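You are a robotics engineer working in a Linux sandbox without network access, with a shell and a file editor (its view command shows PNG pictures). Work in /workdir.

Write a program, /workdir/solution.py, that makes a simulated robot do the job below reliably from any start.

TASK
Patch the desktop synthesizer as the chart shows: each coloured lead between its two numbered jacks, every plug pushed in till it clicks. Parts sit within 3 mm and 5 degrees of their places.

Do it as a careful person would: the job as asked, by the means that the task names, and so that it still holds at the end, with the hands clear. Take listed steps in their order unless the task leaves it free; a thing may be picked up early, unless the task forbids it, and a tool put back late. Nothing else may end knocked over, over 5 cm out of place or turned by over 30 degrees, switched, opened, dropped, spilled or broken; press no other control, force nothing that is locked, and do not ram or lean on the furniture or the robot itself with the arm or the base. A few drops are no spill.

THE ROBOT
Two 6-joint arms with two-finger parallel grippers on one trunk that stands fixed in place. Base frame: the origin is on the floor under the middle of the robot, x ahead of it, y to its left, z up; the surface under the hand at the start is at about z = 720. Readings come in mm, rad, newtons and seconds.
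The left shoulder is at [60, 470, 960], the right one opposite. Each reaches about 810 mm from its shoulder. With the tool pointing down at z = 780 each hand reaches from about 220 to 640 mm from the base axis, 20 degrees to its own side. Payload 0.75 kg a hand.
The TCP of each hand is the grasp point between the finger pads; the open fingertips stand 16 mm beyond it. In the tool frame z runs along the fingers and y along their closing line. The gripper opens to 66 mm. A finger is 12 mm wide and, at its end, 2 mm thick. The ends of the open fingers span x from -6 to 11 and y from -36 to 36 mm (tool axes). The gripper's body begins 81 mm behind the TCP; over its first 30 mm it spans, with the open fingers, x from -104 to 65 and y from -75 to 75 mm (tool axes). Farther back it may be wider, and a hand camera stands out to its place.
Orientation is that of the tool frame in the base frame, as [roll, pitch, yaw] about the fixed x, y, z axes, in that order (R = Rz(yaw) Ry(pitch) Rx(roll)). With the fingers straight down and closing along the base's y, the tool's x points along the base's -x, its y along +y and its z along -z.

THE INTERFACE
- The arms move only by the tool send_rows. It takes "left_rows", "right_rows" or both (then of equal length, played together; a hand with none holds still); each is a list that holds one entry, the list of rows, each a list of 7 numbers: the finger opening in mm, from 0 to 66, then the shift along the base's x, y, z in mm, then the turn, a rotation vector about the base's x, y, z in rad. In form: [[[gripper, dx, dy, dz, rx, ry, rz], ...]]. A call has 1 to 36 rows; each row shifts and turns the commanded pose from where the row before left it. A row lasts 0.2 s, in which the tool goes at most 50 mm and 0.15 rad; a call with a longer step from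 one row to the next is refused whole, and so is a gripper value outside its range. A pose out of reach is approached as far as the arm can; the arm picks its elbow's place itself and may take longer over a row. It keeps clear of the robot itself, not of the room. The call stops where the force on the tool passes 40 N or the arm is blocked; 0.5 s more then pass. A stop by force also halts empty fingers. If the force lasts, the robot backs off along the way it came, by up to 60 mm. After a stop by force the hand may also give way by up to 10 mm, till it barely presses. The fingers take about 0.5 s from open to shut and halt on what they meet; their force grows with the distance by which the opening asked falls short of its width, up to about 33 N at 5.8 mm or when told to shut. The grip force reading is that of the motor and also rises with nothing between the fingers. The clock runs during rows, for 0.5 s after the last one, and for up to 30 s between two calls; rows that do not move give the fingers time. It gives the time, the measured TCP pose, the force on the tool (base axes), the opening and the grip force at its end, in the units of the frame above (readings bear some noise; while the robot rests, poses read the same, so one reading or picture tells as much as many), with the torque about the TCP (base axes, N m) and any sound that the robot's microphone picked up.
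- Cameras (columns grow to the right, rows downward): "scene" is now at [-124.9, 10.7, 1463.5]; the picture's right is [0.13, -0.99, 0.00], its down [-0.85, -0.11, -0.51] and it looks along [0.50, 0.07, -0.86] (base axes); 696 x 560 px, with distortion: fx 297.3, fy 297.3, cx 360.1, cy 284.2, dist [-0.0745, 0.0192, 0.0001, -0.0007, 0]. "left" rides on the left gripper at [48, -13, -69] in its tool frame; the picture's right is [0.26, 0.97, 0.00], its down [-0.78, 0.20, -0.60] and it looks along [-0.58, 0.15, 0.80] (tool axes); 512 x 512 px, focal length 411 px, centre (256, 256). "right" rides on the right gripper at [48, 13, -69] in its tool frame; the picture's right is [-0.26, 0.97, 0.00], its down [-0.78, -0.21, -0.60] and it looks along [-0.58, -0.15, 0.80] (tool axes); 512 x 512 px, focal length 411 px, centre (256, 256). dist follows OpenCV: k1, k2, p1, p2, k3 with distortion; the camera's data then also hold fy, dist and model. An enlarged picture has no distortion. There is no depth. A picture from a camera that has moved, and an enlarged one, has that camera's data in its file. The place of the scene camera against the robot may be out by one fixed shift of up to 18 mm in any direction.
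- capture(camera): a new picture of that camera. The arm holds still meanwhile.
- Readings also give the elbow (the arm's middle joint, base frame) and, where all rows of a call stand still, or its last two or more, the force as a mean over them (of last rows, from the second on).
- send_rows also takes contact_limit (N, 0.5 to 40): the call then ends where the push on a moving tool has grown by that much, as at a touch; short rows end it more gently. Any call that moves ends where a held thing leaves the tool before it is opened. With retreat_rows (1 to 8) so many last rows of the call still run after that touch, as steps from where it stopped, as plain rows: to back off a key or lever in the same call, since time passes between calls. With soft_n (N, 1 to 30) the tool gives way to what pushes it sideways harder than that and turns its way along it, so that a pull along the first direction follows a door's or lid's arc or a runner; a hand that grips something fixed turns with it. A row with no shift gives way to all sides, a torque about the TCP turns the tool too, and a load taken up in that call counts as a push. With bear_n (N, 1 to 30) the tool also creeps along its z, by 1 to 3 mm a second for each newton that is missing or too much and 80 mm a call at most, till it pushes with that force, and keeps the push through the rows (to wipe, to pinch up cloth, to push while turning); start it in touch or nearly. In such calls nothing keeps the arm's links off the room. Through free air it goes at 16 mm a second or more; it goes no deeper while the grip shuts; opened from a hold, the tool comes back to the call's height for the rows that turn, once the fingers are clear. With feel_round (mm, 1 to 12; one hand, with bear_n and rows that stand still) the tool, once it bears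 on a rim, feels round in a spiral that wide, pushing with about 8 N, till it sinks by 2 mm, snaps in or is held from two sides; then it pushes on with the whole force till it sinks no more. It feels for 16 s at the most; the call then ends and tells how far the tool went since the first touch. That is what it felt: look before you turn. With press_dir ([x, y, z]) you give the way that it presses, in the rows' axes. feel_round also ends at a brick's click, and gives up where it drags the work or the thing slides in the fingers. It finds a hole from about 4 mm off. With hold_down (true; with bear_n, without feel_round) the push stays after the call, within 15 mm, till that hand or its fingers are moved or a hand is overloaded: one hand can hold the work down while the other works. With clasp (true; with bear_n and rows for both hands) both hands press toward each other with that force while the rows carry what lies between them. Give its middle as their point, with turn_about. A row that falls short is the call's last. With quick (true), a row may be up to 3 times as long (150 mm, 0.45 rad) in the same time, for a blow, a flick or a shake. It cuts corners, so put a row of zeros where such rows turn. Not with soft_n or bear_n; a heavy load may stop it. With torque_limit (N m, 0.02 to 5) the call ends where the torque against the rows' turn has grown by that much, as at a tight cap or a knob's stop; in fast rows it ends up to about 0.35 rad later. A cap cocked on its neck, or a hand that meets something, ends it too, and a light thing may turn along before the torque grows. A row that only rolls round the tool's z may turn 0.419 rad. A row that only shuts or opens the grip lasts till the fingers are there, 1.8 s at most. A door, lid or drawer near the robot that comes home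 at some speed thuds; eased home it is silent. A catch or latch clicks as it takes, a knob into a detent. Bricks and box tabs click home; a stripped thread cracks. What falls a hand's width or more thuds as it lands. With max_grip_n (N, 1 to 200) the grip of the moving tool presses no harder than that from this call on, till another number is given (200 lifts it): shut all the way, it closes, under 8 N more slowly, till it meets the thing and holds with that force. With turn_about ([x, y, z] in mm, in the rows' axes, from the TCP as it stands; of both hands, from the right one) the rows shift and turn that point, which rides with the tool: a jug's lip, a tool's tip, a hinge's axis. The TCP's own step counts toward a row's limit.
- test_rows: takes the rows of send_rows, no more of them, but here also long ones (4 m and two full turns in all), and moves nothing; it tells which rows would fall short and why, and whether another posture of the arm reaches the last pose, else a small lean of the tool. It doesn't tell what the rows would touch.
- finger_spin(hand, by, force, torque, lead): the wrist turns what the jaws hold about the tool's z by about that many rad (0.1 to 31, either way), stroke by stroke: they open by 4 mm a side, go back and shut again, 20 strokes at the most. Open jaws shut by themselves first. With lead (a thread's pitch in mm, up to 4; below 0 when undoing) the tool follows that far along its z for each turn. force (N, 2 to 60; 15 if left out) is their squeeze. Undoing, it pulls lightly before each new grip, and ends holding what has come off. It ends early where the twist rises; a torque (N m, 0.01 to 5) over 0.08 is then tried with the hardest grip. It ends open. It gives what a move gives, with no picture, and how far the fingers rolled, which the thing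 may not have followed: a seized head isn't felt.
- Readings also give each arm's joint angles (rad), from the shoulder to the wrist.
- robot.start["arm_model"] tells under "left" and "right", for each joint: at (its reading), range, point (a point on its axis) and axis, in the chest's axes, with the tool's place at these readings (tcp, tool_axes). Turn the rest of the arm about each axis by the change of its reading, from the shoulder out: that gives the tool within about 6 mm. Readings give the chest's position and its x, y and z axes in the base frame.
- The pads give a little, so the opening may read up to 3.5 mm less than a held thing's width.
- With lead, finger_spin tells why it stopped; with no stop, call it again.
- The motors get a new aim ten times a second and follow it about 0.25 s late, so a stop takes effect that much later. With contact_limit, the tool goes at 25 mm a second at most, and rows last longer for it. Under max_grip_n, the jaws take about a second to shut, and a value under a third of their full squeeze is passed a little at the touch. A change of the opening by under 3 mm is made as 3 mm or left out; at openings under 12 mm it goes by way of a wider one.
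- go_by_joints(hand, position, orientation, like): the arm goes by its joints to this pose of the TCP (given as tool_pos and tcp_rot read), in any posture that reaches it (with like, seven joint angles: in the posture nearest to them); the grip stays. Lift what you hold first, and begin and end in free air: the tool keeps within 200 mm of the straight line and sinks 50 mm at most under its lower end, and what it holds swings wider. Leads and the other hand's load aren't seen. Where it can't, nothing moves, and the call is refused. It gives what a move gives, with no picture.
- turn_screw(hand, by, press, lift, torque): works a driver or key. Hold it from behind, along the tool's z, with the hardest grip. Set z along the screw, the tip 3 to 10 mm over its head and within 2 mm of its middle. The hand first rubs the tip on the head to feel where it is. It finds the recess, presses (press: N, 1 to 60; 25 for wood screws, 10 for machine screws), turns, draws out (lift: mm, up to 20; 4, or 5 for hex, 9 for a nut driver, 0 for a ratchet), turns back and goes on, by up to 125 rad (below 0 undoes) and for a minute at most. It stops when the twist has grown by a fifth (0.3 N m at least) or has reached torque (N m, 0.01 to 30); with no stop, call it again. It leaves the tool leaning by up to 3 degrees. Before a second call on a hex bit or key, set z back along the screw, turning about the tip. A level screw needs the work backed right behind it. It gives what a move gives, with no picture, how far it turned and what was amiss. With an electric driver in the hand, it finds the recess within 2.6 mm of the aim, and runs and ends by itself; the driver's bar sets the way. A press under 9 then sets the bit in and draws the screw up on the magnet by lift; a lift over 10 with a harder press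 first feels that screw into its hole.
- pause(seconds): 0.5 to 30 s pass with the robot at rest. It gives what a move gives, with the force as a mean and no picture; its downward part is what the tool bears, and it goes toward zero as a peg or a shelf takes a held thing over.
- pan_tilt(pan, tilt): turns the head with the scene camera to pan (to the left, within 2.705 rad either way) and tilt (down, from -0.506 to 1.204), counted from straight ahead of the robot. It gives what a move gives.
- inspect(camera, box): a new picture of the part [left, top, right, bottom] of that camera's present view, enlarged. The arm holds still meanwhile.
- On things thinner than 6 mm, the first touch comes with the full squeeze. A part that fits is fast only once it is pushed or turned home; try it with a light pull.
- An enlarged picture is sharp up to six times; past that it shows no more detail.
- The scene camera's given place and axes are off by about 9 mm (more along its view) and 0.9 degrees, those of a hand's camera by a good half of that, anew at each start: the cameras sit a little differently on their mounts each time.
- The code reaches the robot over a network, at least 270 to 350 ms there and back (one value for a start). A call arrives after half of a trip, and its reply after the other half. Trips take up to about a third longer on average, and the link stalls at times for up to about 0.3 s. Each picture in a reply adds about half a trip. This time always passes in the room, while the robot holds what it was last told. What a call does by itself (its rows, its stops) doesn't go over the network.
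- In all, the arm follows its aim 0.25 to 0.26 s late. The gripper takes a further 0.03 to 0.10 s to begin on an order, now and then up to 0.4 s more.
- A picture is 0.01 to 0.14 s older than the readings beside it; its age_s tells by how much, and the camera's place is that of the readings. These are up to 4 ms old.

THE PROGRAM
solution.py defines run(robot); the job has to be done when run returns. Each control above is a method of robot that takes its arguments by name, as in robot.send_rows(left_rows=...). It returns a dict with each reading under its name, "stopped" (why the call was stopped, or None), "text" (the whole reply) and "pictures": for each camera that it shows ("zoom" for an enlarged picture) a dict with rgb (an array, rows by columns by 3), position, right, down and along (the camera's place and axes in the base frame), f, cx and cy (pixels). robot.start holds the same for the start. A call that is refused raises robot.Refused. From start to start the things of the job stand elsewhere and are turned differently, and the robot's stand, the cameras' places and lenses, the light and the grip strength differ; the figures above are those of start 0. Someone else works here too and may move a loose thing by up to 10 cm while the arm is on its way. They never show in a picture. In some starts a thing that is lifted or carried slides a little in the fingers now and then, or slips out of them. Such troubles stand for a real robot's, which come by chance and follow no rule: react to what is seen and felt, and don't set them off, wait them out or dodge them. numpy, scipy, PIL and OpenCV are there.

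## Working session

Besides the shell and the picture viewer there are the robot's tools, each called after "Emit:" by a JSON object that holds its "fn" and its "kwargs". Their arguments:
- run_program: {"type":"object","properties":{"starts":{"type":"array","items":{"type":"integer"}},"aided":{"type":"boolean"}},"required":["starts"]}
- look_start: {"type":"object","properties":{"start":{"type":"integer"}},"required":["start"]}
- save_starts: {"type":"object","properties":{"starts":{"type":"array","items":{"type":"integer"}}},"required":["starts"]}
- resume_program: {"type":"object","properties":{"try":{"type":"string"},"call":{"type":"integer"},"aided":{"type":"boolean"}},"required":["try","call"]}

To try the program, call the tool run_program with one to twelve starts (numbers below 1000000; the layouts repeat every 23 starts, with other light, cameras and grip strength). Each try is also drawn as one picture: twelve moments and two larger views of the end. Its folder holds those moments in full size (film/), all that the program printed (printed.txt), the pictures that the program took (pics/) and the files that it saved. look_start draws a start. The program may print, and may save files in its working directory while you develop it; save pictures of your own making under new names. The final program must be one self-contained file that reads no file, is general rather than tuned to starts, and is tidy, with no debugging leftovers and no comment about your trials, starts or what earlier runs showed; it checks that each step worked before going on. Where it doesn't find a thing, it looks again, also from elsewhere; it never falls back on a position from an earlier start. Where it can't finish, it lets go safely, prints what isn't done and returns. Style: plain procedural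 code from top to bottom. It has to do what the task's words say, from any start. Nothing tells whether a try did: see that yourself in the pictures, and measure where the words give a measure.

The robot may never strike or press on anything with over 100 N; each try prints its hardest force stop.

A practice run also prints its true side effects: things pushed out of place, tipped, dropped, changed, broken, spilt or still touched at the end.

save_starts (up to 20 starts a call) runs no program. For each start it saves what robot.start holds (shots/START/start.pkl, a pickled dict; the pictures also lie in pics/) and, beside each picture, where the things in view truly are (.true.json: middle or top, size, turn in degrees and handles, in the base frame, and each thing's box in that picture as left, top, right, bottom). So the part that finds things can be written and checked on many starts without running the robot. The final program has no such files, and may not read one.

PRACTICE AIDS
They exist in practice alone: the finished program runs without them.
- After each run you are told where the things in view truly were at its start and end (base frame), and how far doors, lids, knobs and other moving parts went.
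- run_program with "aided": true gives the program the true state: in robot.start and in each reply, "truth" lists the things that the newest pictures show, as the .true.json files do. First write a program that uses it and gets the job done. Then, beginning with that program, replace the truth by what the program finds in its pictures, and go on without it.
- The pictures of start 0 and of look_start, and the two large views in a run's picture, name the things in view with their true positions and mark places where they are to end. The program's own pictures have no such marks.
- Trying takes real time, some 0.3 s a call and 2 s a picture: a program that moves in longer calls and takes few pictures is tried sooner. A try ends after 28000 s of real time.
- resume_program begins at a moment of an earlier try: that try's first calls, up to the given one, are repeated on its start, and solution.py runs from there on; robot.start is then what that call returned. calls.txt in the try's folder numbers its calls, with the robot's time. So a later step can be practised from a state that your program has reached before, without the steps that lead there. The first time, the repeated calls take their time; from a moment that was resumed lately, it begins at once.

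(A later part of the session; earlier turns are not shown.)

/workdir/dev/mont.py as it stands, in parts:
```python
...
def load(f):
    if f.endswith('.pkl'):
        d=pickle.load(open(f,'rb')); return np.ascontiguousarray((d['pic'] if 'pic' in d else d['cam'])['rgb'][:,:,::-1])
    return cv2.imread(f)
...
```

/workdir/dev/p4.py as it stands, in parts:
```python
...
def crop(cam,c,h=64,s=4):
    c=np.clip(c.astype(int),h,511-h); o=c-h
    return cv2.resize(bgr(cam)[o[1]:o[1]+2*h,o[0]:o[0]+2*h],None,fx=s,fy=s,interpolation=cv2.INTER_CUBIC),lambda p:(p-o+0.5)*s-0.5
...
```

View /workdir/runs/037_start301/film.png

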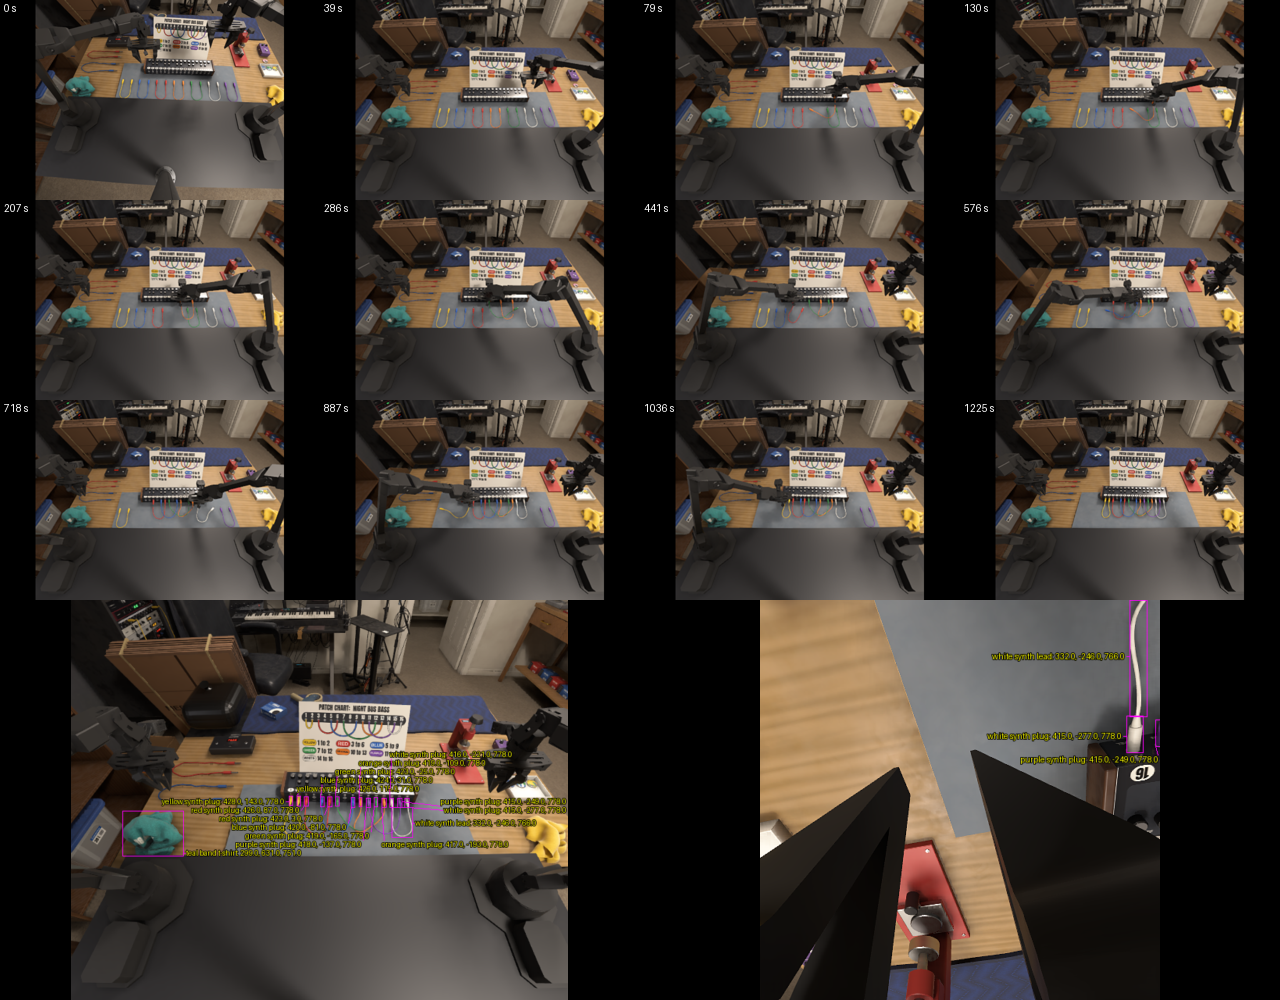

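```bash
cd /workdir && cat > dev/chk.py <<'EOF'
import sys, re, numpy as np
J={'yellow':(1,2),'red':(3,6),'blue':(5,9),'green':(7,12),'orange':(10,13),'purple':(11,15),'white':(14,16)}
def chk(name,x0,y0,pts):
    pts=np.array(pts,float).reshape(-1,2); k=np.array([j for c in J for j in J[c]])
    nom=np.c_[np.full(14,x0+57.5),y0+(8.5-k)*28]
    a,b=nom-nom.mean(0),pts-pts.mean(0)
    th=np.arctan2((a[:,0]*b[:,1]-a[:,1]*b[:,0]).sum(),(a*b).sum()); R=np.array([[np.cos(th),-np.sin(th)],[np.sin(th),np.cos(th)]])
    r=(b-a@R.T)@R
    print(name,'row shift',(pts.mean(0)-nom.mean(0)).round(1),'turn %.1f'%np.degrees(th),'worst along %.1f across %.1f'%(np.abs(r[:,0]).max(),np.abs(r[:,1]).max()),'spread along %.1f'%np.ptp(r[:,0]))
if __name__=='__main__':
    chk(300,454,30,[512,240,512,212,514,184,514,100,514,128,513,16,514,72,513,-68,514,-12,514,-96,514,-40,514,-152,512,-124,513,-180])
    chk(301,354,-70,[428,143,426,115,426,87,423,3,424,31,420,-81,423,-25,419,-165,419,-109,417,-193,418,-137,415,-249,416,-221,415,-277])
    chk(302,404,-120,[463,89,463,60,463,32,465,-51,464,-24,466,-135,466,-80,467,-219,466,-163,467,-247,467,-191,467,-304,468,-275,468,-331])
    chk(303,354,30,[413,240,413,212,414,184,414,100,414,128,414,16,414,71,414,-68,414,-12,414,-96,414,-40,414,-153,413,-124,414,-180])
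EOF
python3 dev/chk.py; for s in 300 301 302 303; do echo $s snaps $(grep -c -i snap runs/037_start$s/calls.txt); done; sed -n 60,66p runs/037_start301/calls.txt | cut -c1-200
python3 -c "
from PIL import Image
im=Image.open('runs/037_start301/film.png').crop((250,740,470,860)).resize((1320,720),Image.LANCZOS); im.save('pics/z301.png')"
```

```text
300 row shift [1.9 0. ] turn 0.1 worst along 1.5 across 0.0 spread along 2.3
301 row shift [9.1 3. ] turn -1.8 worst along 1.1 across 0.1 spread along 1.9
302 row shift [ 4.2 -1.4] turn 0.7 worst along 0.9 across 0.7 spread along 1.8
303 row shift [ 2.3 -0.1] turn 0.1 worst along 0.9 across 0.9 spread along 1.3
300 snaps 0
301 snaps 0
302 snaps 0
303 snaps 0
60 86.9 s send_rows
61 88.1 s send_rows
62 89.4 s send_rows
63 90.6 s send_rows
64 91.8 s send_rows
65 93.1 s send_rows
66 94.3 s send_rows
```

Emit:
{"fn": "run_program", "kwargs": {"starts": [304,305,306], "aided": false}}

```text
start 304: the program ran to its end; ended at 1157 s after 602 calls; force stops 0; side effects: none; picture: runs/038_start304/film.png
truly, at the start (base frame, mm): yellow synth plug middle [354.0, 272.0, 754.0], turned -90.0 degrees; yellow synth plug middle [354.0, 208.0, 754.0], turned -90.0 degrees; red synth plug middle [354.0, 32.0, 754.0], turned -90.0 degrees; red synth plug middle [354.0, -32.0, 754.0], turned -90.0 degrees; blue synth plug middle [354.0, 152.0, 754.0], turned -90.0 degrees; blue synth plug middle [354.0, 88.0, 754.0], turned -90.0 degrees; green synth plug middle [354.0, -208.0, 754.0], turned -90.0 degrees; green synth plug middle [354.0, -272.0, 754.0], turned -90.0 degrees; orange synth plug middle [354.0, -88.0, 754.0], turned -90.0 degrees; orange synth plug middle [354.0, -152.0, 754.0], turned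 -90.0 degrees; purple synth plug middle [354.0, -448.0, 754.0], turned -90.0 degrees; purple synth plug middle [354.0, -512.0, 754.0], turned -90.0 degrees; white synth plug middle [354.0, -328.0, 754.0], turned -90.0 degrees; white synth plug middle [354.0, -392.0, 754.0], turned -90.0 degrees; blue synth lead middle [269.0, 120.0, 751.0]; red synth lead middle [269.0, 0.0, 751.0]
truly, at the end (base frame, mm): yellow synth plug middle [413.0, 90.0, 778.0], turned -90.0 degrees; yellow synth plug middle [413.0, 62.0, 778.0], turned -90.0 degrees; red synth plug middle [414.0, 34.0, 778.0], turned -90.0 degrees; red synth plug middle [414.0, -50.0, 778.0], turned -90.0 degrees; blue synth plug middle [414.0, -22.0, 778.0], turned -90.0 degrees; blue synth plug middle [413.0, -134.0, 778.0], turned -90.0 degrees; green synth plug middle [413.0, -78.0, 778.0], turned -89.0 degrees; green synth plug middle [413.0, -218.0, 778.0], turned -90.0 degrees; orange synth plug middle [413.0, -162.0, 778.0], turned -90.0 degrees; orange synth plug middle [414.0, -246.0, 778.0], turned -90.0 degrees; purple synth plug middle [413.0, -190.0, 778.0], turned -90.0 degrees; purple synth plug middle [414.0, -302.0, 778.0], turned -89.0 degrees; white synth plug middle [413.0, -274.0, 778.0], turned -90.0 degrees; white synth plug middle [412.0, -330.0, 778.0], turned -90.0 degrees; white synth lead middle [329.0, -301.0, 766.0]; purple synth lead middle [331.0, -247.0, 771.0]
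All leads are patched and every plug has clicked home.

start 305: the program ran to its end; ended at 1251 s after 618 calls; force stops 0; side effects: none; picture: runs/038_start305/film.png
truly, at the start (base frame, mm): yellow synth plug middle [354.0, 372.0, 754.0], turned -90.0 degrees; yellow synth plug middle [354.0, 308.0, 754.0], turned -90.0 degrees; red synth plug middle [354.0, 132.0, 754.0], turned -90.0 degrees; red synth plug middle [354.0, 68.0, 754.0], turned -90.0 degrees; blue synth plug middle [354.0, 252.0, 754.0], turned -90.0 degrees; blue synth plug middle [354.0, 188.0, 754.0], turned -90.0 degrees; green synth plug middle [354.0, -108.0, 754.0], turned -90.0 degrees; green synth plug middle [354.0, -172.0, 754.0], turned -90.0 degrees; orange synth plug middle [354.0, 12.0, 754.0], turned -90.0 degrees; orange synth plug middle [354.0, -52.0, 754.0], turned -90.0 degrees; purple synth plug middle [354.0, -348.0, 754.0], turned -90.0 degrees; purple synth plug middle [354.0, -412.0, 754.0], turned -90.0 degrees; white synth plug middle [354.0, -228.0, 754.0], turned -90.0 degrees; white synth plug middle [354.0, -292.0, 754.0], turned -90.0 degrees; green synth lead middle [270.0, -140.0, 751.0]; orange synth lead middle [269.0, -20.0, 751.0]
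truly, at the end (base frame, mm): yellow synth plug middle [414.0, 190.0, 778.0], turned -90.0 degrees; yellow synth plug middle [414.0, 162.0, 778.0], turned -90.0 degrees; red synth plug middle [414.0, 134.0, 778.0], turned -90.0 degrees; red synth plug middle [413.0, 50.0, 778.0], turned -90.0 degrees; blue synth plug middle [414.0, 78.0, 778.0], turned -90.0 degrees; blue synth plug middle [414.0, -34.0, 778.0], turned -90.0 degrees; green synth plug middle [413.0, 22.0, 778.0], turned -89.0 degrees; green synth plug middle [414.0, -118.0, 778.0], turned -90.0 degrees; orange synth plug middle [414.0, -62.0, 778.0], turned -90.0 degrees; orange synth plug middle [414.0, -146.0, 778.0], turned -90.0 degrees; purple synth plug middle [413.0, -90.0, 778.0], turned -90.0 degrees; purple synth plug middle [414.0, -202.0, 778.0], turned -90.0 degrees; white synth plug middle [414.0, -174.0, 778.0], turned -90.0 degrees; white synth plug middle [414.0, -230.0, 778.0], turned -90.0 degrees; white synth lead middle [331.0, -201.0, 765.0]; blue lead plug middle [470.0, 497.0, 727.0], turned -178.0 degrees
All leads are patched and every plug has clicked home.

start 306: the program ran to its end; ended at 1175 s after 611 calls; force stops 0; side effects: none; picture: runs/038_start306/film.png
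truly, at the start (base frame, mm): yellow synth plug middle [354.0, 222.0, 754.0], turned -90.0 degrees; yellow synth plug middle [354.0, 158.0, 754.0], turned -90.0 degrees; red synth plug middle [354.0, -18.0, 754.0], turned -90.0 degrees; red synth plug middle [354.0, -82.0, 754.0], turned -90.0 degrees; blue synth plug middle [354.0, 102.0, 754.0], turned -90.0 degrees; blue synth plug middle [354.0, 38.0, 754.0], turned -90.0 degrees; green synth plug middle [354.0, -258.0, 754.0], turned -90.0 degrees; green synth plug middle [354.0, -322.0, 754.0], turned -90.0 degrees; orange synth plug middle [354.0, -138.0, 754.0], turned -90.0 degrees; orange synth plug middle [354.0, -202.0, 754.0], turned -90.0 degrees; purple synth plug middle [354.0, -498.0, 754.0], turned -90.0 degrees; purple synth plug middle [354.0, -562.0, 754.0], turned -90.0 degrees; white synth plug middle [354.0, -378.0, 754.0], turned -90.0 degrees; white synth plug middle [354.0, -442.0, 754.0], turned -90.0 degrees; red synth lead middle [269.0, -50.0, 751.0]; blue synth lead middle [269.0, 70.0, 751.0]
truly, at the end (base frame, mm): yellow synth plug middle [413.0, 40.0, 778.0], turned -90.0 degrees; yellow synth plug middle [414.0, 12.0, 778.0], turned -90.0 degrees; red synth plug middle [414.0, -16.0, 778.0], turned -90.0 degrees; red synth plug middle [412.0, -100.0, 778.0], turned -90.0 degrees; blue synth plug middle [412.0, -72.0, 778.0], turned -90.0 degrees; blue synth plug middle [414.0, -184.0, 778.0], turned -90.0 degrees; green synth plug middle [413.0, -128.0, 778.0], turned -89.0 degrees; green synth plug middle [413.0, -268.0, 778.0], turned -90.0 degrees; orange synth plug middle [412.0, -212.0, 778.0], turned -90.0 degrees; orange synth plug middle [414.0, -296.0, 778.0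], turned -90.0 degrees; purple synth plug middle [413.0, -240.0, 778.0], turned -90.0 degrees; purple synth plug middle [412.0, -352.0, 778.0], turned -90.0 degrees; white synth plug middle [412.0, -324.0, 778.0], turned -90.0 degrees; white synth plug middle [413.0, -380.0, 778.0], turned -90.0 degrees; white synth lead middle [330.0, -352.0, 766.0]; purple synth lead middle [330.0, -295.0, 770.0]
All leads are patched and every plug has clicked home.
```

```bash
cd /workdir && cmp solution.py solution_v037.py && echo same && python3 - <<'EOF'
import sys; sys.path.insert(0,'dev')
from chk import chk
chk(304,354,-120,[413,90,413,62,414,34,414,-50,414,-22,413,-134,413,-78,413,-218,413,-162,414,-246,413,-190,414,-302,413,-274,412,-330])
chk(305,354,-20,[414,190,414,162,414,134,413,50,414,78,414,-34,413,22,414,-118,414,-62,414,-146,413,-90,414,-202,414,-174,414,-230])
chk(306,354,-170,[413,40,414,12,414,-16,412,-100,412,-72,414,-184,413,-128,413,-268,412,-212,414,-296,413,-240,412,-352,412,-324,413,-380])
EOF
```

```text
same
304 row shift [1.8 0. ] turn -0.1 worst along 1.1 across 0.0 spread along 2.0
305 row shift [2.3 0. ] turn 0.0 worst along 0.8 across 0.0 spread along 1.1
306 row shift [1.4 0. ] turn -0.1 worst along 1.3 across 0.0 spread along 2.4
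```

Emit:
{"fn": "run_program", "kwargs": {"starts": [308,312,319], "aided": false}}

```text
start 308: the program ran to its end; ended at 1286 s after 686 calls; force stops 0; side effects: none; picture: runs/039_start308/film.png
truly, at the start (base frame, mm): yellow synth plug middle [454.0, 322.0, 754.0], turned -90.0 degrees; yellow synth plug middle [454.0, 258.0, 754.0], turned -90.0 degrees; red synth plug middle [454.0, 82.0, 754.0], turned -90.0 degrees; red synth plug middle [454.0, 18.0, 754.0], turned -90.0 degrees; blue synth plug middle [454.0, 202.0, 754.0], turned -90.0 degrees; blue synth plug middle [454.0, 138.0, 754.0], turned -90.0 degrees; green synth plug middle [454.0, -158.0, 754.0], turned -90.0 degrees; green synth plug middle [454.0, -222.0, 754.0], turned -90.0 degrees; orange synth plug middle [454.0, -38.0, 754.0], turned -90.0 degrees; orange synth plug middle [454.0, -102.0, 754.0], turned -90.0 degrees; purple synth plug middle [454.0, -398.0, 754.0], turned -90.0 degrees; purple synth plug middle [454.0, -462.0, 754.0], turned -90.0 degrees; white synth plug middle [454.0, -278.0, 754.0], turned -90.0 degrees; white synth plug middle [454.0, -342.0, 754.0], turned -90.0 degrees; green synth lead middle [370.0, -190.0, 751.0]; red synth lead middle [369.0, 50.0, 751.0]
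truly, at the end (base frame, mm): yellow synth plug middle [513.0, 140.0, 778.0], turned -90.0 degrees; yellow synth plug middle [514.0, 112.0, 778.0], turned -90.0 degrees; red synth plug middle [515.0, 84.0, 778.0], turned -90.0 degrees; red synth plug middle [513.0, 0.0, 778.0], turned -90.0 degrees; blue synth plug middle [514.0, 28.0, 778.0], turned -90.0 degrees; blue synth plug middle [513.0, -84.0, 778.0], turned -90.0 degrees; green synth plug middle [513.0, -28.0, 778.0], turned -89.0 degrees; green synth plug middle [513.0, -168.0, 778.0], turned -90.0 degrees; orange synth plug middle [514.0, -112.0, 778.0], turned -90.0 degrees; orange synth plug middle [514.0, -196.0, 778.0], turned -90.0 degrees; purple synth plug middle [513.0, -140.0, 778.0], turned -90.0 degrees; purple synth plug middle [514.0, -252.0, 778.0], turned -90.0 degrees; white synth plug middle [513.0, -224.0, 778.0], turned -90.0 degrees; white synth plug middle [513.0, -280.0, 778.0], turned -90.0 degrees; white synth lead middle [430.0, -251.0, 765.0]; teal band t-shirt middle [399.0, 631.0, 751.0], its own corners (two of the hem, then the upper outer ends) [[401.0, 563.0, 722.0], [396.0, 622.0, 721.0], [497.0, 664.0, 721.0], [325.0, 577.0, 721.0]], the middle of its top edge [409.0, 732.0, 722.0], 21% lying open
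All leads are patched and every plug has clicked home.

start 312: the program ran to its end; ended at 1260 s after 615 calls; force stops 0; side effects: none; picture: runs/039_start312/film.png
truly, at the start (base frame, mm): yellow synth plug middle [454.0, 222.0, 754.0], turned -90.0 degrees; yellow synth plug middle [454.0, 158.0, 754.0], turned -90.0 degrees; red synth plug middle [454.0, -18.0, 754.0], turned -90.0 degrees; red synth plug middle [454.0, -82.0, 754.0], turned -90.0 degrees; blue synth plug middle [454.0, 102.0, 754.0], turned -90.0 degrees; blue synth plug middle [454.0, 38.0, 754.0], turned -90.0 degrees; green synth plug middle [454.0, -258.0, 754.0], turned -90.0 degrees; green synth plug middle [454.0, -322.0, 754.0], turned -90.0 degrees; orange synth plug middle [454.0, -138.0, 754.0], turned -90.0 degrees; orange synth plug middle [454.0, -202.0, 754.0], turned -90.0 degrees; purple synth plug middle [454.0, -498.0, 754.0], turned -90.0 degrees; purple synth plug middle [454.0, -562.0, 754.0], turned -90.0 degrees; white synth plug middle [454.0, -378.0, 754.0], turned -90.0 degrees; white synth plug middle [454.0, -442.0, 754.0], turned -90.0 degrees; green synth lead middle [370.0, -290.0, 751.0]; orange synth lead middle [369.0, -170.0, 751.0]
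truly, at the end (base frame, mm): yellow synth plug middle [514.0, 39.0, 778.0], turned -90.0 degrees; yellow synth plug middle [514.0, 11.0, 778.0], turned -89.0 degrees; red synth plug middle [513.0, -17.0, 778.0], turned -89.0 degrees; red synth plug middle [514.0, -101.0, 778.0], turned -89.0 degrees; blue synth plug middle [514.0, -73.0, 778.0], turned -89.0 degrees; blue synth plug middle [516.0, -185.0, 778.0], turned -89.0 degrees; green synth plug middle [516.0, -130.0, 778.0], turned -89.0 degrees; green synth plug middle [517.0, -269.0, 778.0], turned -90.0 degrees; orange synth plug middle [516.0, -213.0, 778.0], turned -90.0 degrees; orange synth plug middle [518.0, -297.0, 778.0], turned -89.0 degrees; purple synth plug middle [516.0, -241.0, 778.0], turned -89.0 degrees; purple synth plug middle [518.0, -353.0, 779.0], turned -90.0 degrees; white synth plug middle [517.0, -325.0, 778.0], turned -89.0 degrees; white synth plug middle [519.0, -381.0, 778.0], turned -89.0 degrees; white synth lead middle [435.0, -354.0, 766.0]; purple synth lead middle [435.0, -298.0, 771.0]
All leads are patched and every plug has clicked home.

start 319: the program ran to its end; ended at 1216 s after 631 calls; force stops 0; side effects: none; picture: runs/039_start319/film.png
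truly, at the start (base frame, mm): yellow synth plug middle [454.0, 372.0, 754.0], turned -90.0 degrees; yellow synth plug middle [454.0, 308.0, 754.0], turned -90.0 degrees; red synth plug middle [454.0, 132.0, 754.0], turned -90.0 degrees; red synth plug middle [454.0, 68.0, 754.0], turned -90.0 degrees; blue synth plug middle [454.0, 252.0, 754.0], turned -90.0 degrees; blue synth plug middle [454.0, 188.0, 754.0], turned -90.0 degrees; green synth plug middle [454.0, -108.0, 754.0], turned -90.0 degrees; green synth plug middle [454.0, -172.0, 754.0], turned -90.0 degrees; orange synth plug middle [454.0, 12.0, 754.0], turned -90.0 degrees; orange synth plug middle [454.0, -52.0, 754.0], turned -90.0 degrees; purple synth plug middle [454.0, -348.0, 754.0], turned -90.0 degrees; purple synth plug middle [454.0, -412.0, 754.0], turned -90.0 degrees; white synth plug middle [454.0, -228.0, 754.0], turned -90.0 degrees; white synth plug middle [454.0, -292.0, 754.0], turned -90.0 degrees; blue synth lead middle [369.0, 220.0, 751.0]; red synth lead middle [369.0, 100.0, 751.0]
truly, at the end (base frame, mm): yellow synth plug middle [514.0, 190.0, 778.0], turned -90.0 degrees; yellow synth plug middle [513.0, 162.0, 778.0], turned -90.0 degrees; red synth plug middle [514.0, 134.0, 778.0], turned -90.0 degrees; red synth plug middle [513.0, 50.0, 778.0], turned -90.0 degrees; blue synth plug middle [513.0, 78.0, 778.0], turned -90.0 degrees; blue synth plug middle [514.0, -34.0, 778.0], turned -90.0 degrees; green synth plug middle [514.0, 22.0, 778.0], turned -89.0 degrees; green synth plug middle [514.0, -118.0, 778.0], turned -91.0 degrees; orange synth plug middle [514.0, -62.0, 778.0], turned -90.0 degrees; orange synth plug middle [513.0, -146.0, 778.0], turned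 -90.0 degrees; purple synth plug middle [514.0, -90.0, 778.0], turned -90.0 degrees; purple synth plug middle [513.0, -202.0, 778.0], turned -90.0 degrees; white synth plug middle [513.0, -174.0, 778.0], turned -90.0 degrees; white synth plug middle [513.0, -230.0, 778.0], turned -90.0 degrees; white synth lead middle [430.0, -201.0, 766.0]; yellow synth lead middle [430.0, 176.0, 766.0]
All leads are patched and every plug has clicked home.
```

```bash
cd /workdir && cmp solution.py solution_v037.py && echo same && python3 - <<'EOF'
import sys; sys.path.insert(0,'dev')
from chk import chk
chk(308,454,-70,[513,140,514,112,515,84,513,0,514,28,513,-84,513,-28,513,-168,514,-112,514,-196,513,-140,514,-252,513,-224,513,-280])
chk(312,454,-170,[514,39,514,11,513,-17,514,-101,514,-73,516,-185,516,-130,517,-269,516,-213,518,-297,516,-241,518,-353,517,-325,519,-381])
chk(319,454,-20,[514,190,513,162,514,134,513,50,513,78,514,-34,514,22,514,-118,514,-62,513,-146,514,-90,513,-202,513,-174,513,-230])
EOF
ls runs/039_start312/pics | tail -8; cat runs/039_start312/printed.txt; ls start0/pics; grep -n -i "truth\|open(\|imwrite\|import \|print(" solution.py; python3 - <<'EOF'
import json,glob
for f in sorted(glob.glob('/workdir/shots/*/pics/*scene*.true.json'))[:1]:
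    d=json.load(open(f)); print(f); print(json.dumps(d)[:1800])
EOF
```

```text
same
308 row shift [2. 0.] turn -0.1 worst along 1.3 across 0.0 spread along 2.1
312 row shift [ 4.4 -1.1] turn 0.7 worst along 0.9 across 0.9 spread along 1.7
319 row shift [2. 0.] turn -0.1 worst along 0.7 across 0.0 spread along 1.3
670_zoom.json
670_zoom.png
671_zoom.json
671_zoom.png
674_right.json
674_right.png
676_right.json
676_right.png
All leads are patched and every plug has clicked home.
000_left.json
000_left.png
000_right.json
000_right.png
000_scene.json
000_scene.png
7:import cv2
8:import numpy as np
9:from scipy.optimize import least_squares
10:from scipy.spatial.transform import Rotation
1277:        print("Not done: the synthesizer or its chart was not found.")
1280:        print(f"Not done: the {job['chart'][jack]} plug is not home in jack {jack + 1}.")
1282:        print("All leads are patched and every plug has clicked home.")
1295:        print("The robot refused a move:", refusal)
/workdir/shots/0/pics/000_scene.true.json
{"time_s": 0.0, "things": [{"name": "yellow synth plug", "centre": [354.0, 422.0, 754.0], "size": [12.0, 12.0, 50.0], "yaw": -90.0, "tilt": 90, "foot_top_z": [748.0, 760.0], "box": [245, 244, 252, 258]}, {"name": "yellow synth plug", "centre": [354.0, 358.0, 754.0], "size": [12.0, 12.0, 50.0], "yaw": -90.0, "tilt": 90, "foot_top_z": [748.0, 760.0], "box": [266, 246, 272, 260]}, {"name": "red synth plug", "centre": [354.0, 182.0, 754.0], "size": [12.0, 12.0, 50.0], "yaw": -90.0, "tilt": 90, "foot_top_z": [748.0, 760.0], "box": [324, 253, 331, 267]}, {"name": "red synth plug", "centre": [354.0, 118.0, 754.0], "size": [12.0, 12.0, 50.0], "yaw": -90.0, "tilt": 90, "foot_top_z": [748.0, 760.0], "box": [347, 256, 352, 269]}, {"name": "blue synth plug", "centre":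 [354.0, 302.0, 754.0], "size": [12.0, 12.0, 50.0], "yaw": -90.0, "tilt": 90, "foot_top_z": [748.0, 760.0], "box": [285, 249, 291, 263]}, {"name": "blue synth plug", "centre": [354.0, 238.0, 754.0], "size": [12.0, 12.0, 50.0], "yaw": -90.0, "tilt": 90, "foot_top_z": [748.0, 760.0], "box": [306, 250, 311, 266]}, {"name": "green synth plug", "centre": [354.0, -58.0, 754.0], "size": [12.0, 12.0, 50.0], "yaw": -90.0, "tilt": 90, "foot_top_z": [748.0, 760.0], "box": [408, 263, 413, 277]}, {"name": "green synth plug", "centre": [354.0, -122.0, 754.0], "size": [12.0, 12.0, 50.0], "yaw": -90.0, "tilt": 90, "foot_top_z": [748.0, 760.0], "box": [431, 266, 435, 280]}, {"name": "orange synth plug", "centre": [354.0, 62.0, 754.0], "size": [12.0, 12.0, 50.0], "yaw": -90.0, "tilt": 90, "foot_top_z": [748.0, 760.0], "box": [365, 257, 371, 273]}, {"name": "orange synth plug", "centre": [354.0, -2.0, 754.0], "size": [12.0, 12.0, 50.0], "yaw": -90.0, "tilt": 90, "foot_top_z": [748.0, 760.0], "box": [389, 260, 393, 275]}, {"name": "purple
```

View /workdir/runs/039_start312/film.png

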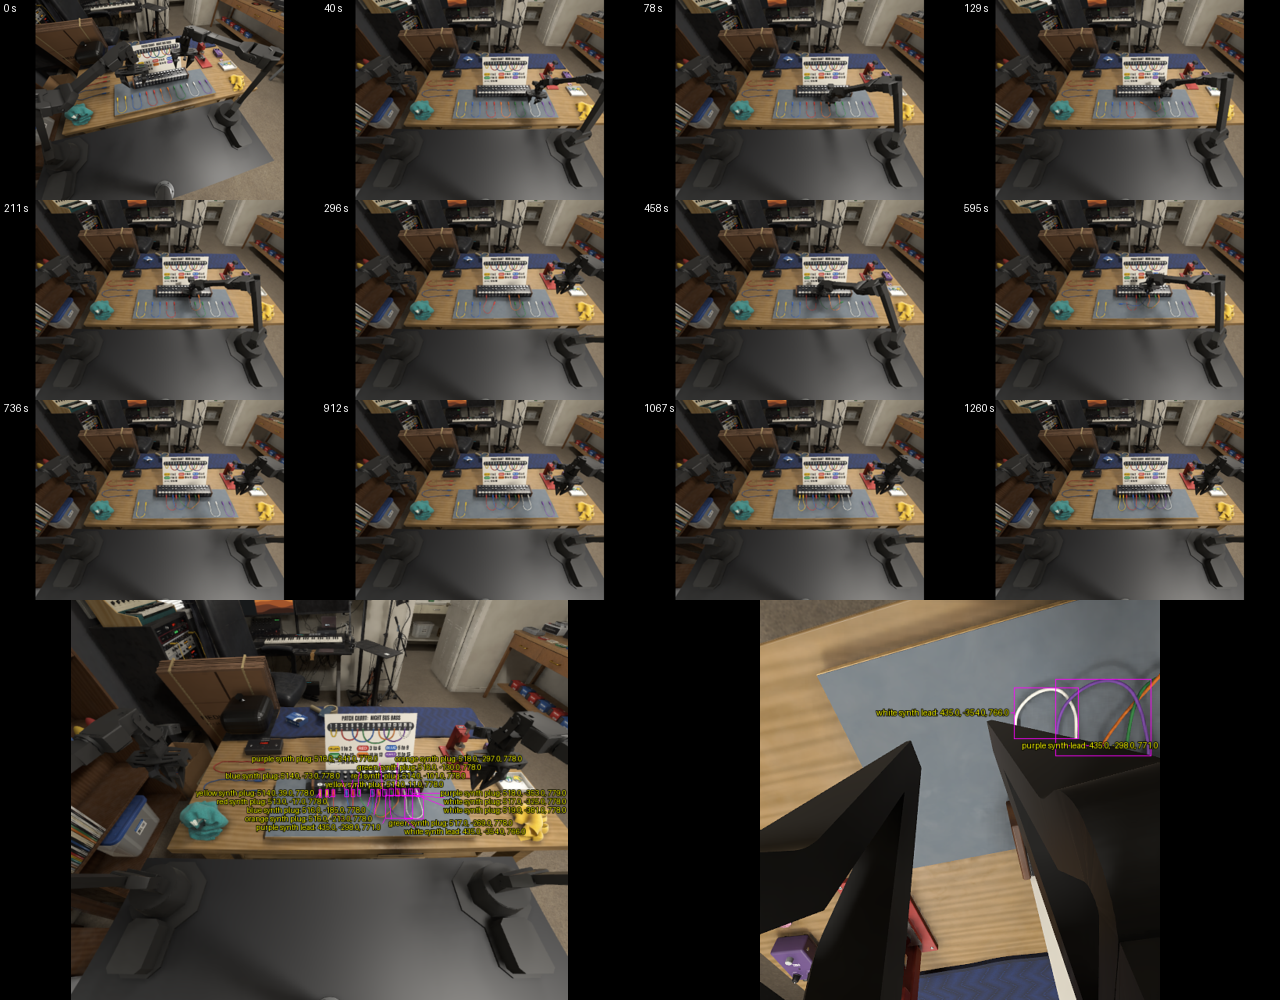

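```bash
cd /workdir && python3 - <<'EOF'
import json,glob
from PIL import Image
for f in sorted(glob.glob('/workdir/shots/0/pics/*.true.json')):
    d=json.load(open(f))
    for t in d['things']:
        if 'synthesizer' in t['name']: print(f,t)
    print([k for k in d if k!='things'])
ims=[]
for r in ['039_start312','037_start301']:
    z=sorted(glob.glob(f'runs/{r}/pics/*_zoom.png'))[-2:]
    print(z,[Image.open(p).size for p in z]); ims.append([Image.open(p) for p in z])
W=max(sum(i.width for i in row) for row in ims); H=sum(max(i.height for i in row) for row in ims)
o=Image.new('RGB',(W,H)); y=0
for row in ims:
    x=0
    for i in row: o.paste(i,(x,y)); x+=i.width
    y+=max(i.height for i in row)
o.save('pics/final_close.png'); print(o.size)
EOF
```

```text
['time_s']
['time_s']
['time_s']
['runs/039_start312/pics/670_zoom.png', 'runs/039_start312/pics/671_zoom.png'] [(696, 562), (696, 562)]
['runs/037_start301/pics/711_zoom.png', 'runs/037_start301/pics/712_zoom.png'] [(696, 562), (696, 562)]
(1392, 1124)
```

View /workdir/pics/final_close.png

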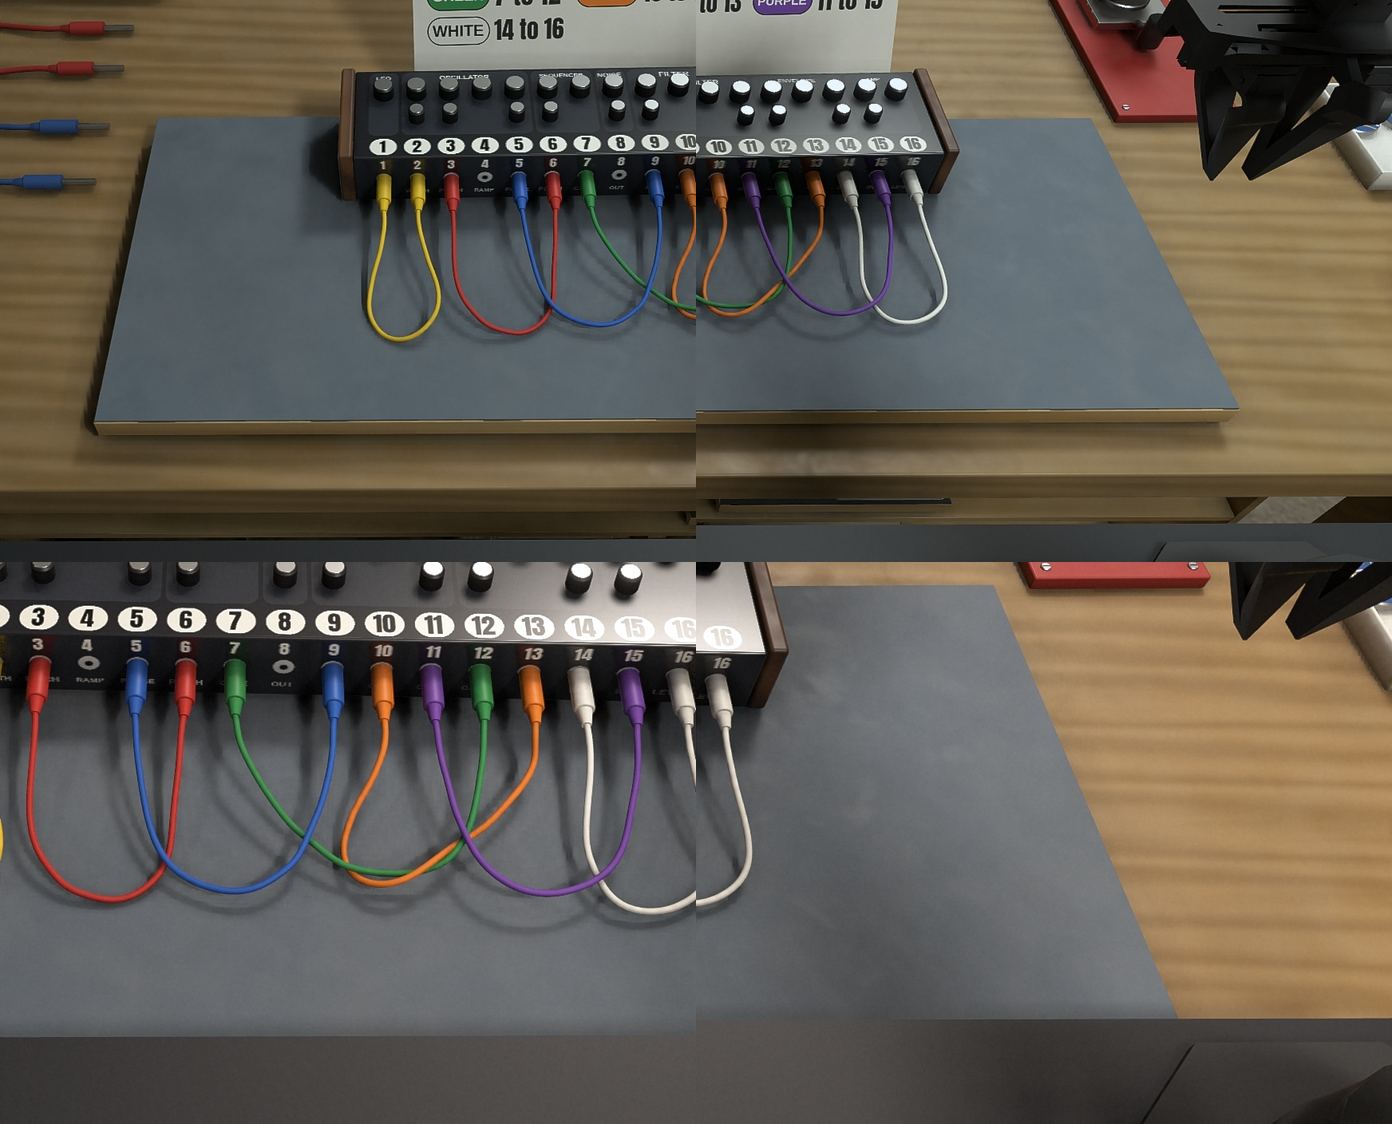

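```bash
cd /workdir && python3 - <<'EOF'
import glob,collections
for r in sorted(glob.glob('runs/03[789]_*')):
    c=[l.split()[3] for l in open(r+'/calls.txt') if len(l.split())>3]
    s=''.join({'send_rows':'.','capture':'c','inspect':'I'}.get(k,'o') for k in c)
    import re
    parts=re.split(r'I{2,}',s)
    print(r,dict(collections.Counter(c)))
    print('   ',[(p.count('.'),p.count('c'),p.count('I')) for p in parts[2:]])
EOF
cmp solution.py runs/039_start319/solution.py && echo "final file is the tested one"
```

```text
runs/037_start300 {'send_rows': 482, 'pan_tilt': 1, 'capture': 57, 'inspect': 62}
    [(32, 3, 2), (35, 3, 2), (31, 3, 2), (33, 3, 2), (31, 3, 2), (35, 3, 2), (33, 3, 2), (31, 3, 2), (33, 3, 2), (34, 3, 2), (35, 3, 2), (33, 3, 2), (32, 3, 2), (36, 3, 2), (0, 0, 0)]
runs/037_start301 {'send_rows': 509, 'pan_tilt': 1, 'capture': 59, 'inspect': 81}
    [(36, 3, 2), (33, 3, 2), (32, 3, 2), (34, 3, 2), (32, 3, 2), (30, 3, 2), (35, 3, 2), (34, 3, 2), (38, 3, 2), (33, 3, 2), (34, 3, 2), (33, 3, 2), (19, 2, 1), (35, 3, 2), (33, 3, 2), (0, 0, 0)]
runs/037_start302 {'send_rows': 492, 'pan_tilt': 1, 'capture': 57, 'inspect': 62}
    [(35, 3, 2), (33, 3, 2), (31, 3, 2), (32, 3, 2), (33, 3, 2), (30, 3, 2), (34, 3, 2), (32, 3, 2), (36, 3, 2), (37, 3, 2), (35, 3, 2), (33, 3, 2), (35, 3, 2), (38, 3, 2), (0, 0, 0)]
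runs/037_start303 {'send_rows': 494, 'pan_tilt': 1, 'capture': 57, 'inspect': 62}
    [(34, 3, 2), (31, 3, 2), (35, 3, 2), (37, 3, 2), (35, 3, 2), (32, 3, 2), (35, 3, 2), (33, 3, 2), (35, 3, 2), (34, 3, 2), (32, 3, 2), (32, 3, 2), (35, 3, 2), (36, 3, 2), (0, 0, 0)]
runs/038_start304 {'send_rows': 482, 'pan_tilt': 1, 'capture': 57, 'inspect': 62}
    [(35, 3, 2), (34, 3, 2), (33, 3, 2), (35, 3, 2), (33, 3, 2), (33, 3, 2), (32, 3, 2), (33, 3, 2), (35, 3, 2), (31, 3, 2), (33, 3, 2), (33, 3, 2), (32, 3, 2), (32, 3, 2), (0, 0, 0)]
runs/038_start305 {'send_rows': 498, 'pan_tilt': 1, 'capture': 57, 'inspect': 62}
    [(34, 3, 2), (33, 3, 2), (37, 3, 2), (34, 3, 2), (35, 3, 2), (35, 3, 2), (34, 3, 2), (36, 3, 2), (35, 3, 2), (34, 3, 2), (35, 3, 2), (33, 3, 2), (33, 3, 2), (32, 3, 2), (0, 0, 0)]
runs/038_start306 {'send_rows': 476, 'pan_tilt': 1, 'capture': 57, 'inspect': 77}
    [(33, 3, 2), (32, 3, 2), (31, 3, 2), (35, 3, 2), (33, 3, 2), (29, 3, 2), (35, 3, 2), (35, 3, 2), (31, 3, 2), (33, 3, 2), (34, 3, 2), (33, 3, 2), (32, 3, 2), (32, 3, 2), (0, 0, 0)]
runs/039_start308 {'send_rows': 533, 'pan_tilt': 1, 'capture': 61, 'inspect': 91}
    [(35, 3, 2), (34, 3, 2), (33, 3, 2), (32, 3, 2), (37, 3, 2), (37, 3, 2), (14, 2, 1), (17, 2, 1), (36, 3, 2), (35, 3, 2), (35, 3, 2), (9, 3, 2), (24, 0, 0), (32, 3, 2), (39, 3, 2), (33, 3, 2), (9, 3, 2), (24, 0, 0), (0, 0, 0)]
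runs/039_start312 {'send_rows': 494, 'pan_tilt': 1, 'capture': 59, 'inspect': 61}
    [(34, 3, 2), (33, 3, 2), (29, 3, 2), (33, 3, 2), (36, 3, 2), (37, 3, 2), (35, 3, 2), (31, 3, 2), (36, 3, 2), (34, 3, 2), (31, 3, 2), (33, 3, 2), (34, 3, 2), (37, 3, 2), (3, 2, 0)]
runs/039_start319 {'send_rows': 494, 'pan_tilt': 1, 'capture': 58, 'inspect': 78}
    [(31, 3, 2), (34, 3, 2), (29, 3, 2), (32, 3, 2), (34, 3, 2), (45, 4, 3), (32, 3, 2), (35, 3, 2), (35, 3, 2), (33, 3, 2), (35, 3, 2), (32, 3, 2), (35, 3, 2), (34, 3, 2), (0, 0, 0)]
final file is the tested one
```

```bash
cd /workdir && python3 - <<'EOF'
import glob,re
from PIL import Image, ImageDraw
rows=[]
for r,idx in [('037_start301',[12]),('039_start308',[6,7]),('039_start319',[5])]:
    L=[l.split() for l in open(f'runs/{r}/calls.txt') if len(l.split())>3]
    s=''.join({'send_rows':'.','capture':'c','inspect':'I'}.get(l[3],'o') for l in L)
    spans=[m.span() for m in re.finditer(r'I{2,}',s)]
    pics=sorted(glob.glob(f'runs/{r}/pics/*.png'))
    print(r,len(pics),s.count('c')+s.count('I'), pics[:3])
    k=[i for i,ch in enumerate(s) if ch in 'cI']
    pics=[p for p in pics if not p.split('/')[-1].startswith('000')]
    print(len(pics), [p.split('/')[-1][:3] for p in pics[:14]], k[:14])
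    for j in idx:
        a,b=spans[j+1][1],spans[j+2][0]
        print(j,a,b,L[a][1],L[b][1],s[a:b])
EOF
```

```text
037_start301 143 140 ['runs/037_start301/pics/000_left.png', 'runs/037_start301/pics/000_right.png', 'runs/037_start301/pics/000_scene.png']
140 ['005', '006', '007', '008', '009', '012', '014', '016', '019', '021', '024', '026', '031', '033'] [3, 4, 5, 6, 7, 9, 11, 13, 15, 17, 19, 21, 24, 26]
12 541 563 1017.2 1060.7 .c.c......I...........
039_start308 155 152 ['runs/039_start308/pics/000_left.png', 'runs/039_start308/pics/000_right.png', 'runs/039_start308/pics/000_scene.png']
152 ['005', '006', '007', '008', '009', '012', '014', '016', '019', '021', '024', '026', '030', '032'] [3, 4, 5, 6, 7, 9, 11, 13, 15, 17, 19, 21, 24, 26]
6 297 314 555.4 582.9 .c.c......I......
7 317 337 589.7 620.2 .c.c......I.........
039_start319 139 136 ['runs/039_start319/pics/000_left.png', 'runs/039_start319/pics/000_right.png', 'runs/039_start319/pics/000_scene.png']
136 ['005', '006', '007', '008', '009', '012', '014', '016', '019', '021', '024', '026', '031', '033'] [3, 4, 5, 6, 7, 9, 11, 13, 15, 17, 19, 21, 24, 26]
5 241 293 453.6 542.9 .c.c......I.Ic..............Ic......................
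```

```bash
cd /workdir && python3 - <<'EOF'
import glob,re
from PIL import Image, ImageDraw
rows=[]
for r,j in [('037_start301',12),('039_start308',6),('039_start308',7),('039_start319',5)]:
    L=[l.split() for l in open(f'runs/{r}/calls.txt') if len(l.split())>3]
    s=''.join({'send_rows':'.','capture':'c','inspect':'I'}.get(l[3],'o') for l in L)
    spans=[m.span() for m in re.finditer(r'I{2,}',s)]
    pics=[p for p in sorted(glob.glob(f'runs/{r}/pics/*.png')) if not p.split('/')[-1].startswith('000')]
    k=[i for i,ch in enumerate(s) if ch in 'cI']
    a,b=spans[j+1][1],spans[j+2][0]
    sel=[p for p,i in zip(pics,k) if a<=i<b]
    rows.append(sel[1:3] + sel[-2:] if len(sel)>3 else sel)
o=Image.new('RGB',(4*340,4*340))
for y,row in enumerate(rows):
    for x,p in enumerate(row):
        im=Image.open(p).resize((340,340)); ImageDraw.Draw(im).text((4,4),p[5:].replace('/pics',''),fill='yellow'); o.paste(im,(x*340,y*340))
o.save('pics/retries.png')
EOF
```

```text
(no output)
```

View /workdir/pics/retries.png

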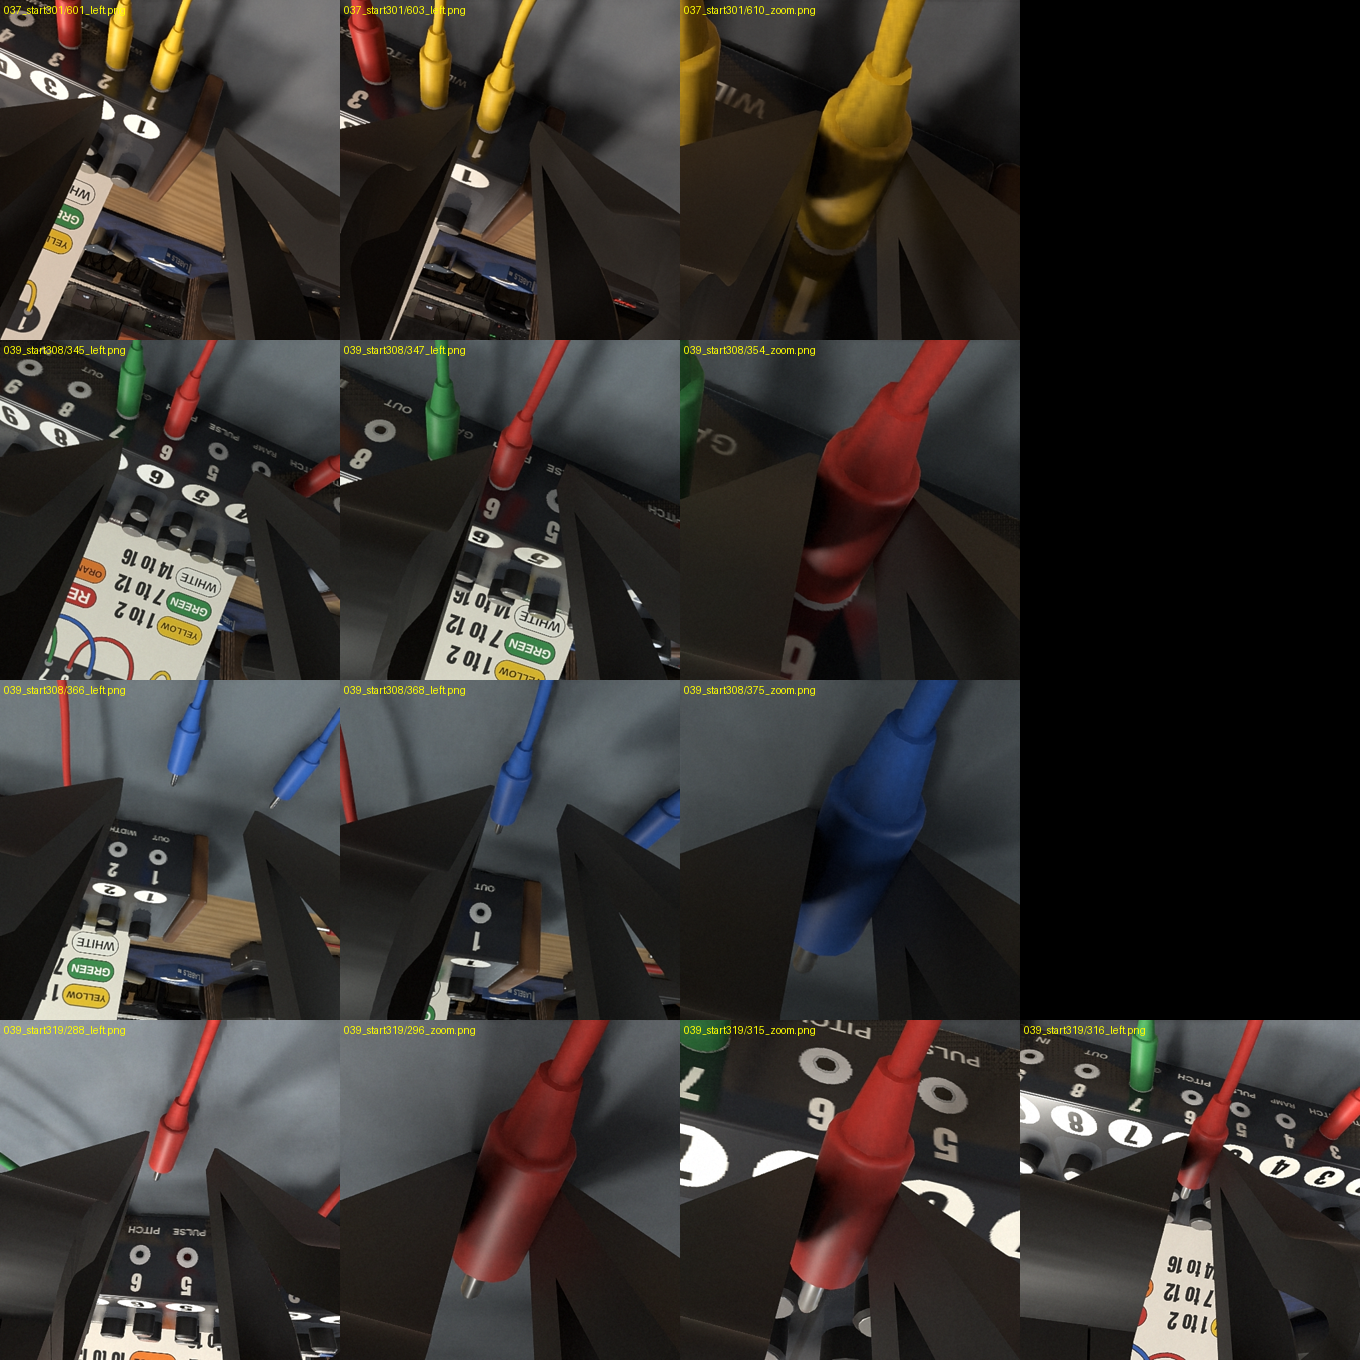

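```bash
cd /workdir && sed -n 324,346p runs/039_start308/calls.txt; ls runs/039_start308/pics | grep png | awk -F_ '$1>=360 && $1<=410' | tr '\n' ' '; python3 - <<'EOF'
import glob
from PIL import Image, ImageDraw
ps=[p for p in sorted(glob.glob('runs/039_start308/pics/*.png')) if 360<=int(p.split('/')[-1][:3])<=405]
ps=[p for p in ps if not p.split('/')[-1].startswith(('366','368','375'))]
o=Image.new('RGB',(3*464,((len(ps)+2)//3)*375))
for k,p in enumerate(ps):
    im=Image.open(p); im.thumbnail((464,375)); ImageDraw.Draw(im).text((4,4),p.split('/')[-1],fill='yellow'); o.paste(im,(k%3*464,k//3*375))
o.save('pics/blue308.png')
EOF
```

```text
324 597.2 s send_rows
325 598.5 s send_rows
326 599.7 s send_rows
327 601.3 s send_rows
328 601.6 s inspect
329 605.5 s send_rows
330 607.5 s send_rows
331 608.7 s send_rows
332 609.9 s send_rows
333 611.1 s send_rows
334 612.4 s send_rows
335 614.0 s send_rows
336 615.8 s send_rows
337 619.9 s send_rows
338 620.2 s inspect
339 620.6 s inspect
340 621.1 s inspect
341 627.3 s send_rows
342 627.6 s capture
343 630.5 s send_rows
344 630.8 s capture
345 632.3 s send_rows
346 633.6 s send_rows
361_zoom.png 362_zoom.png 363_zoom.png 366_left.png 368_left.png 375_zoom.png 385_zoom.png 386_zoom.png 387_zoom.png 390_right.png 392_right.png 399_zoom.png 401_zoom.png 402_right.png 
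```

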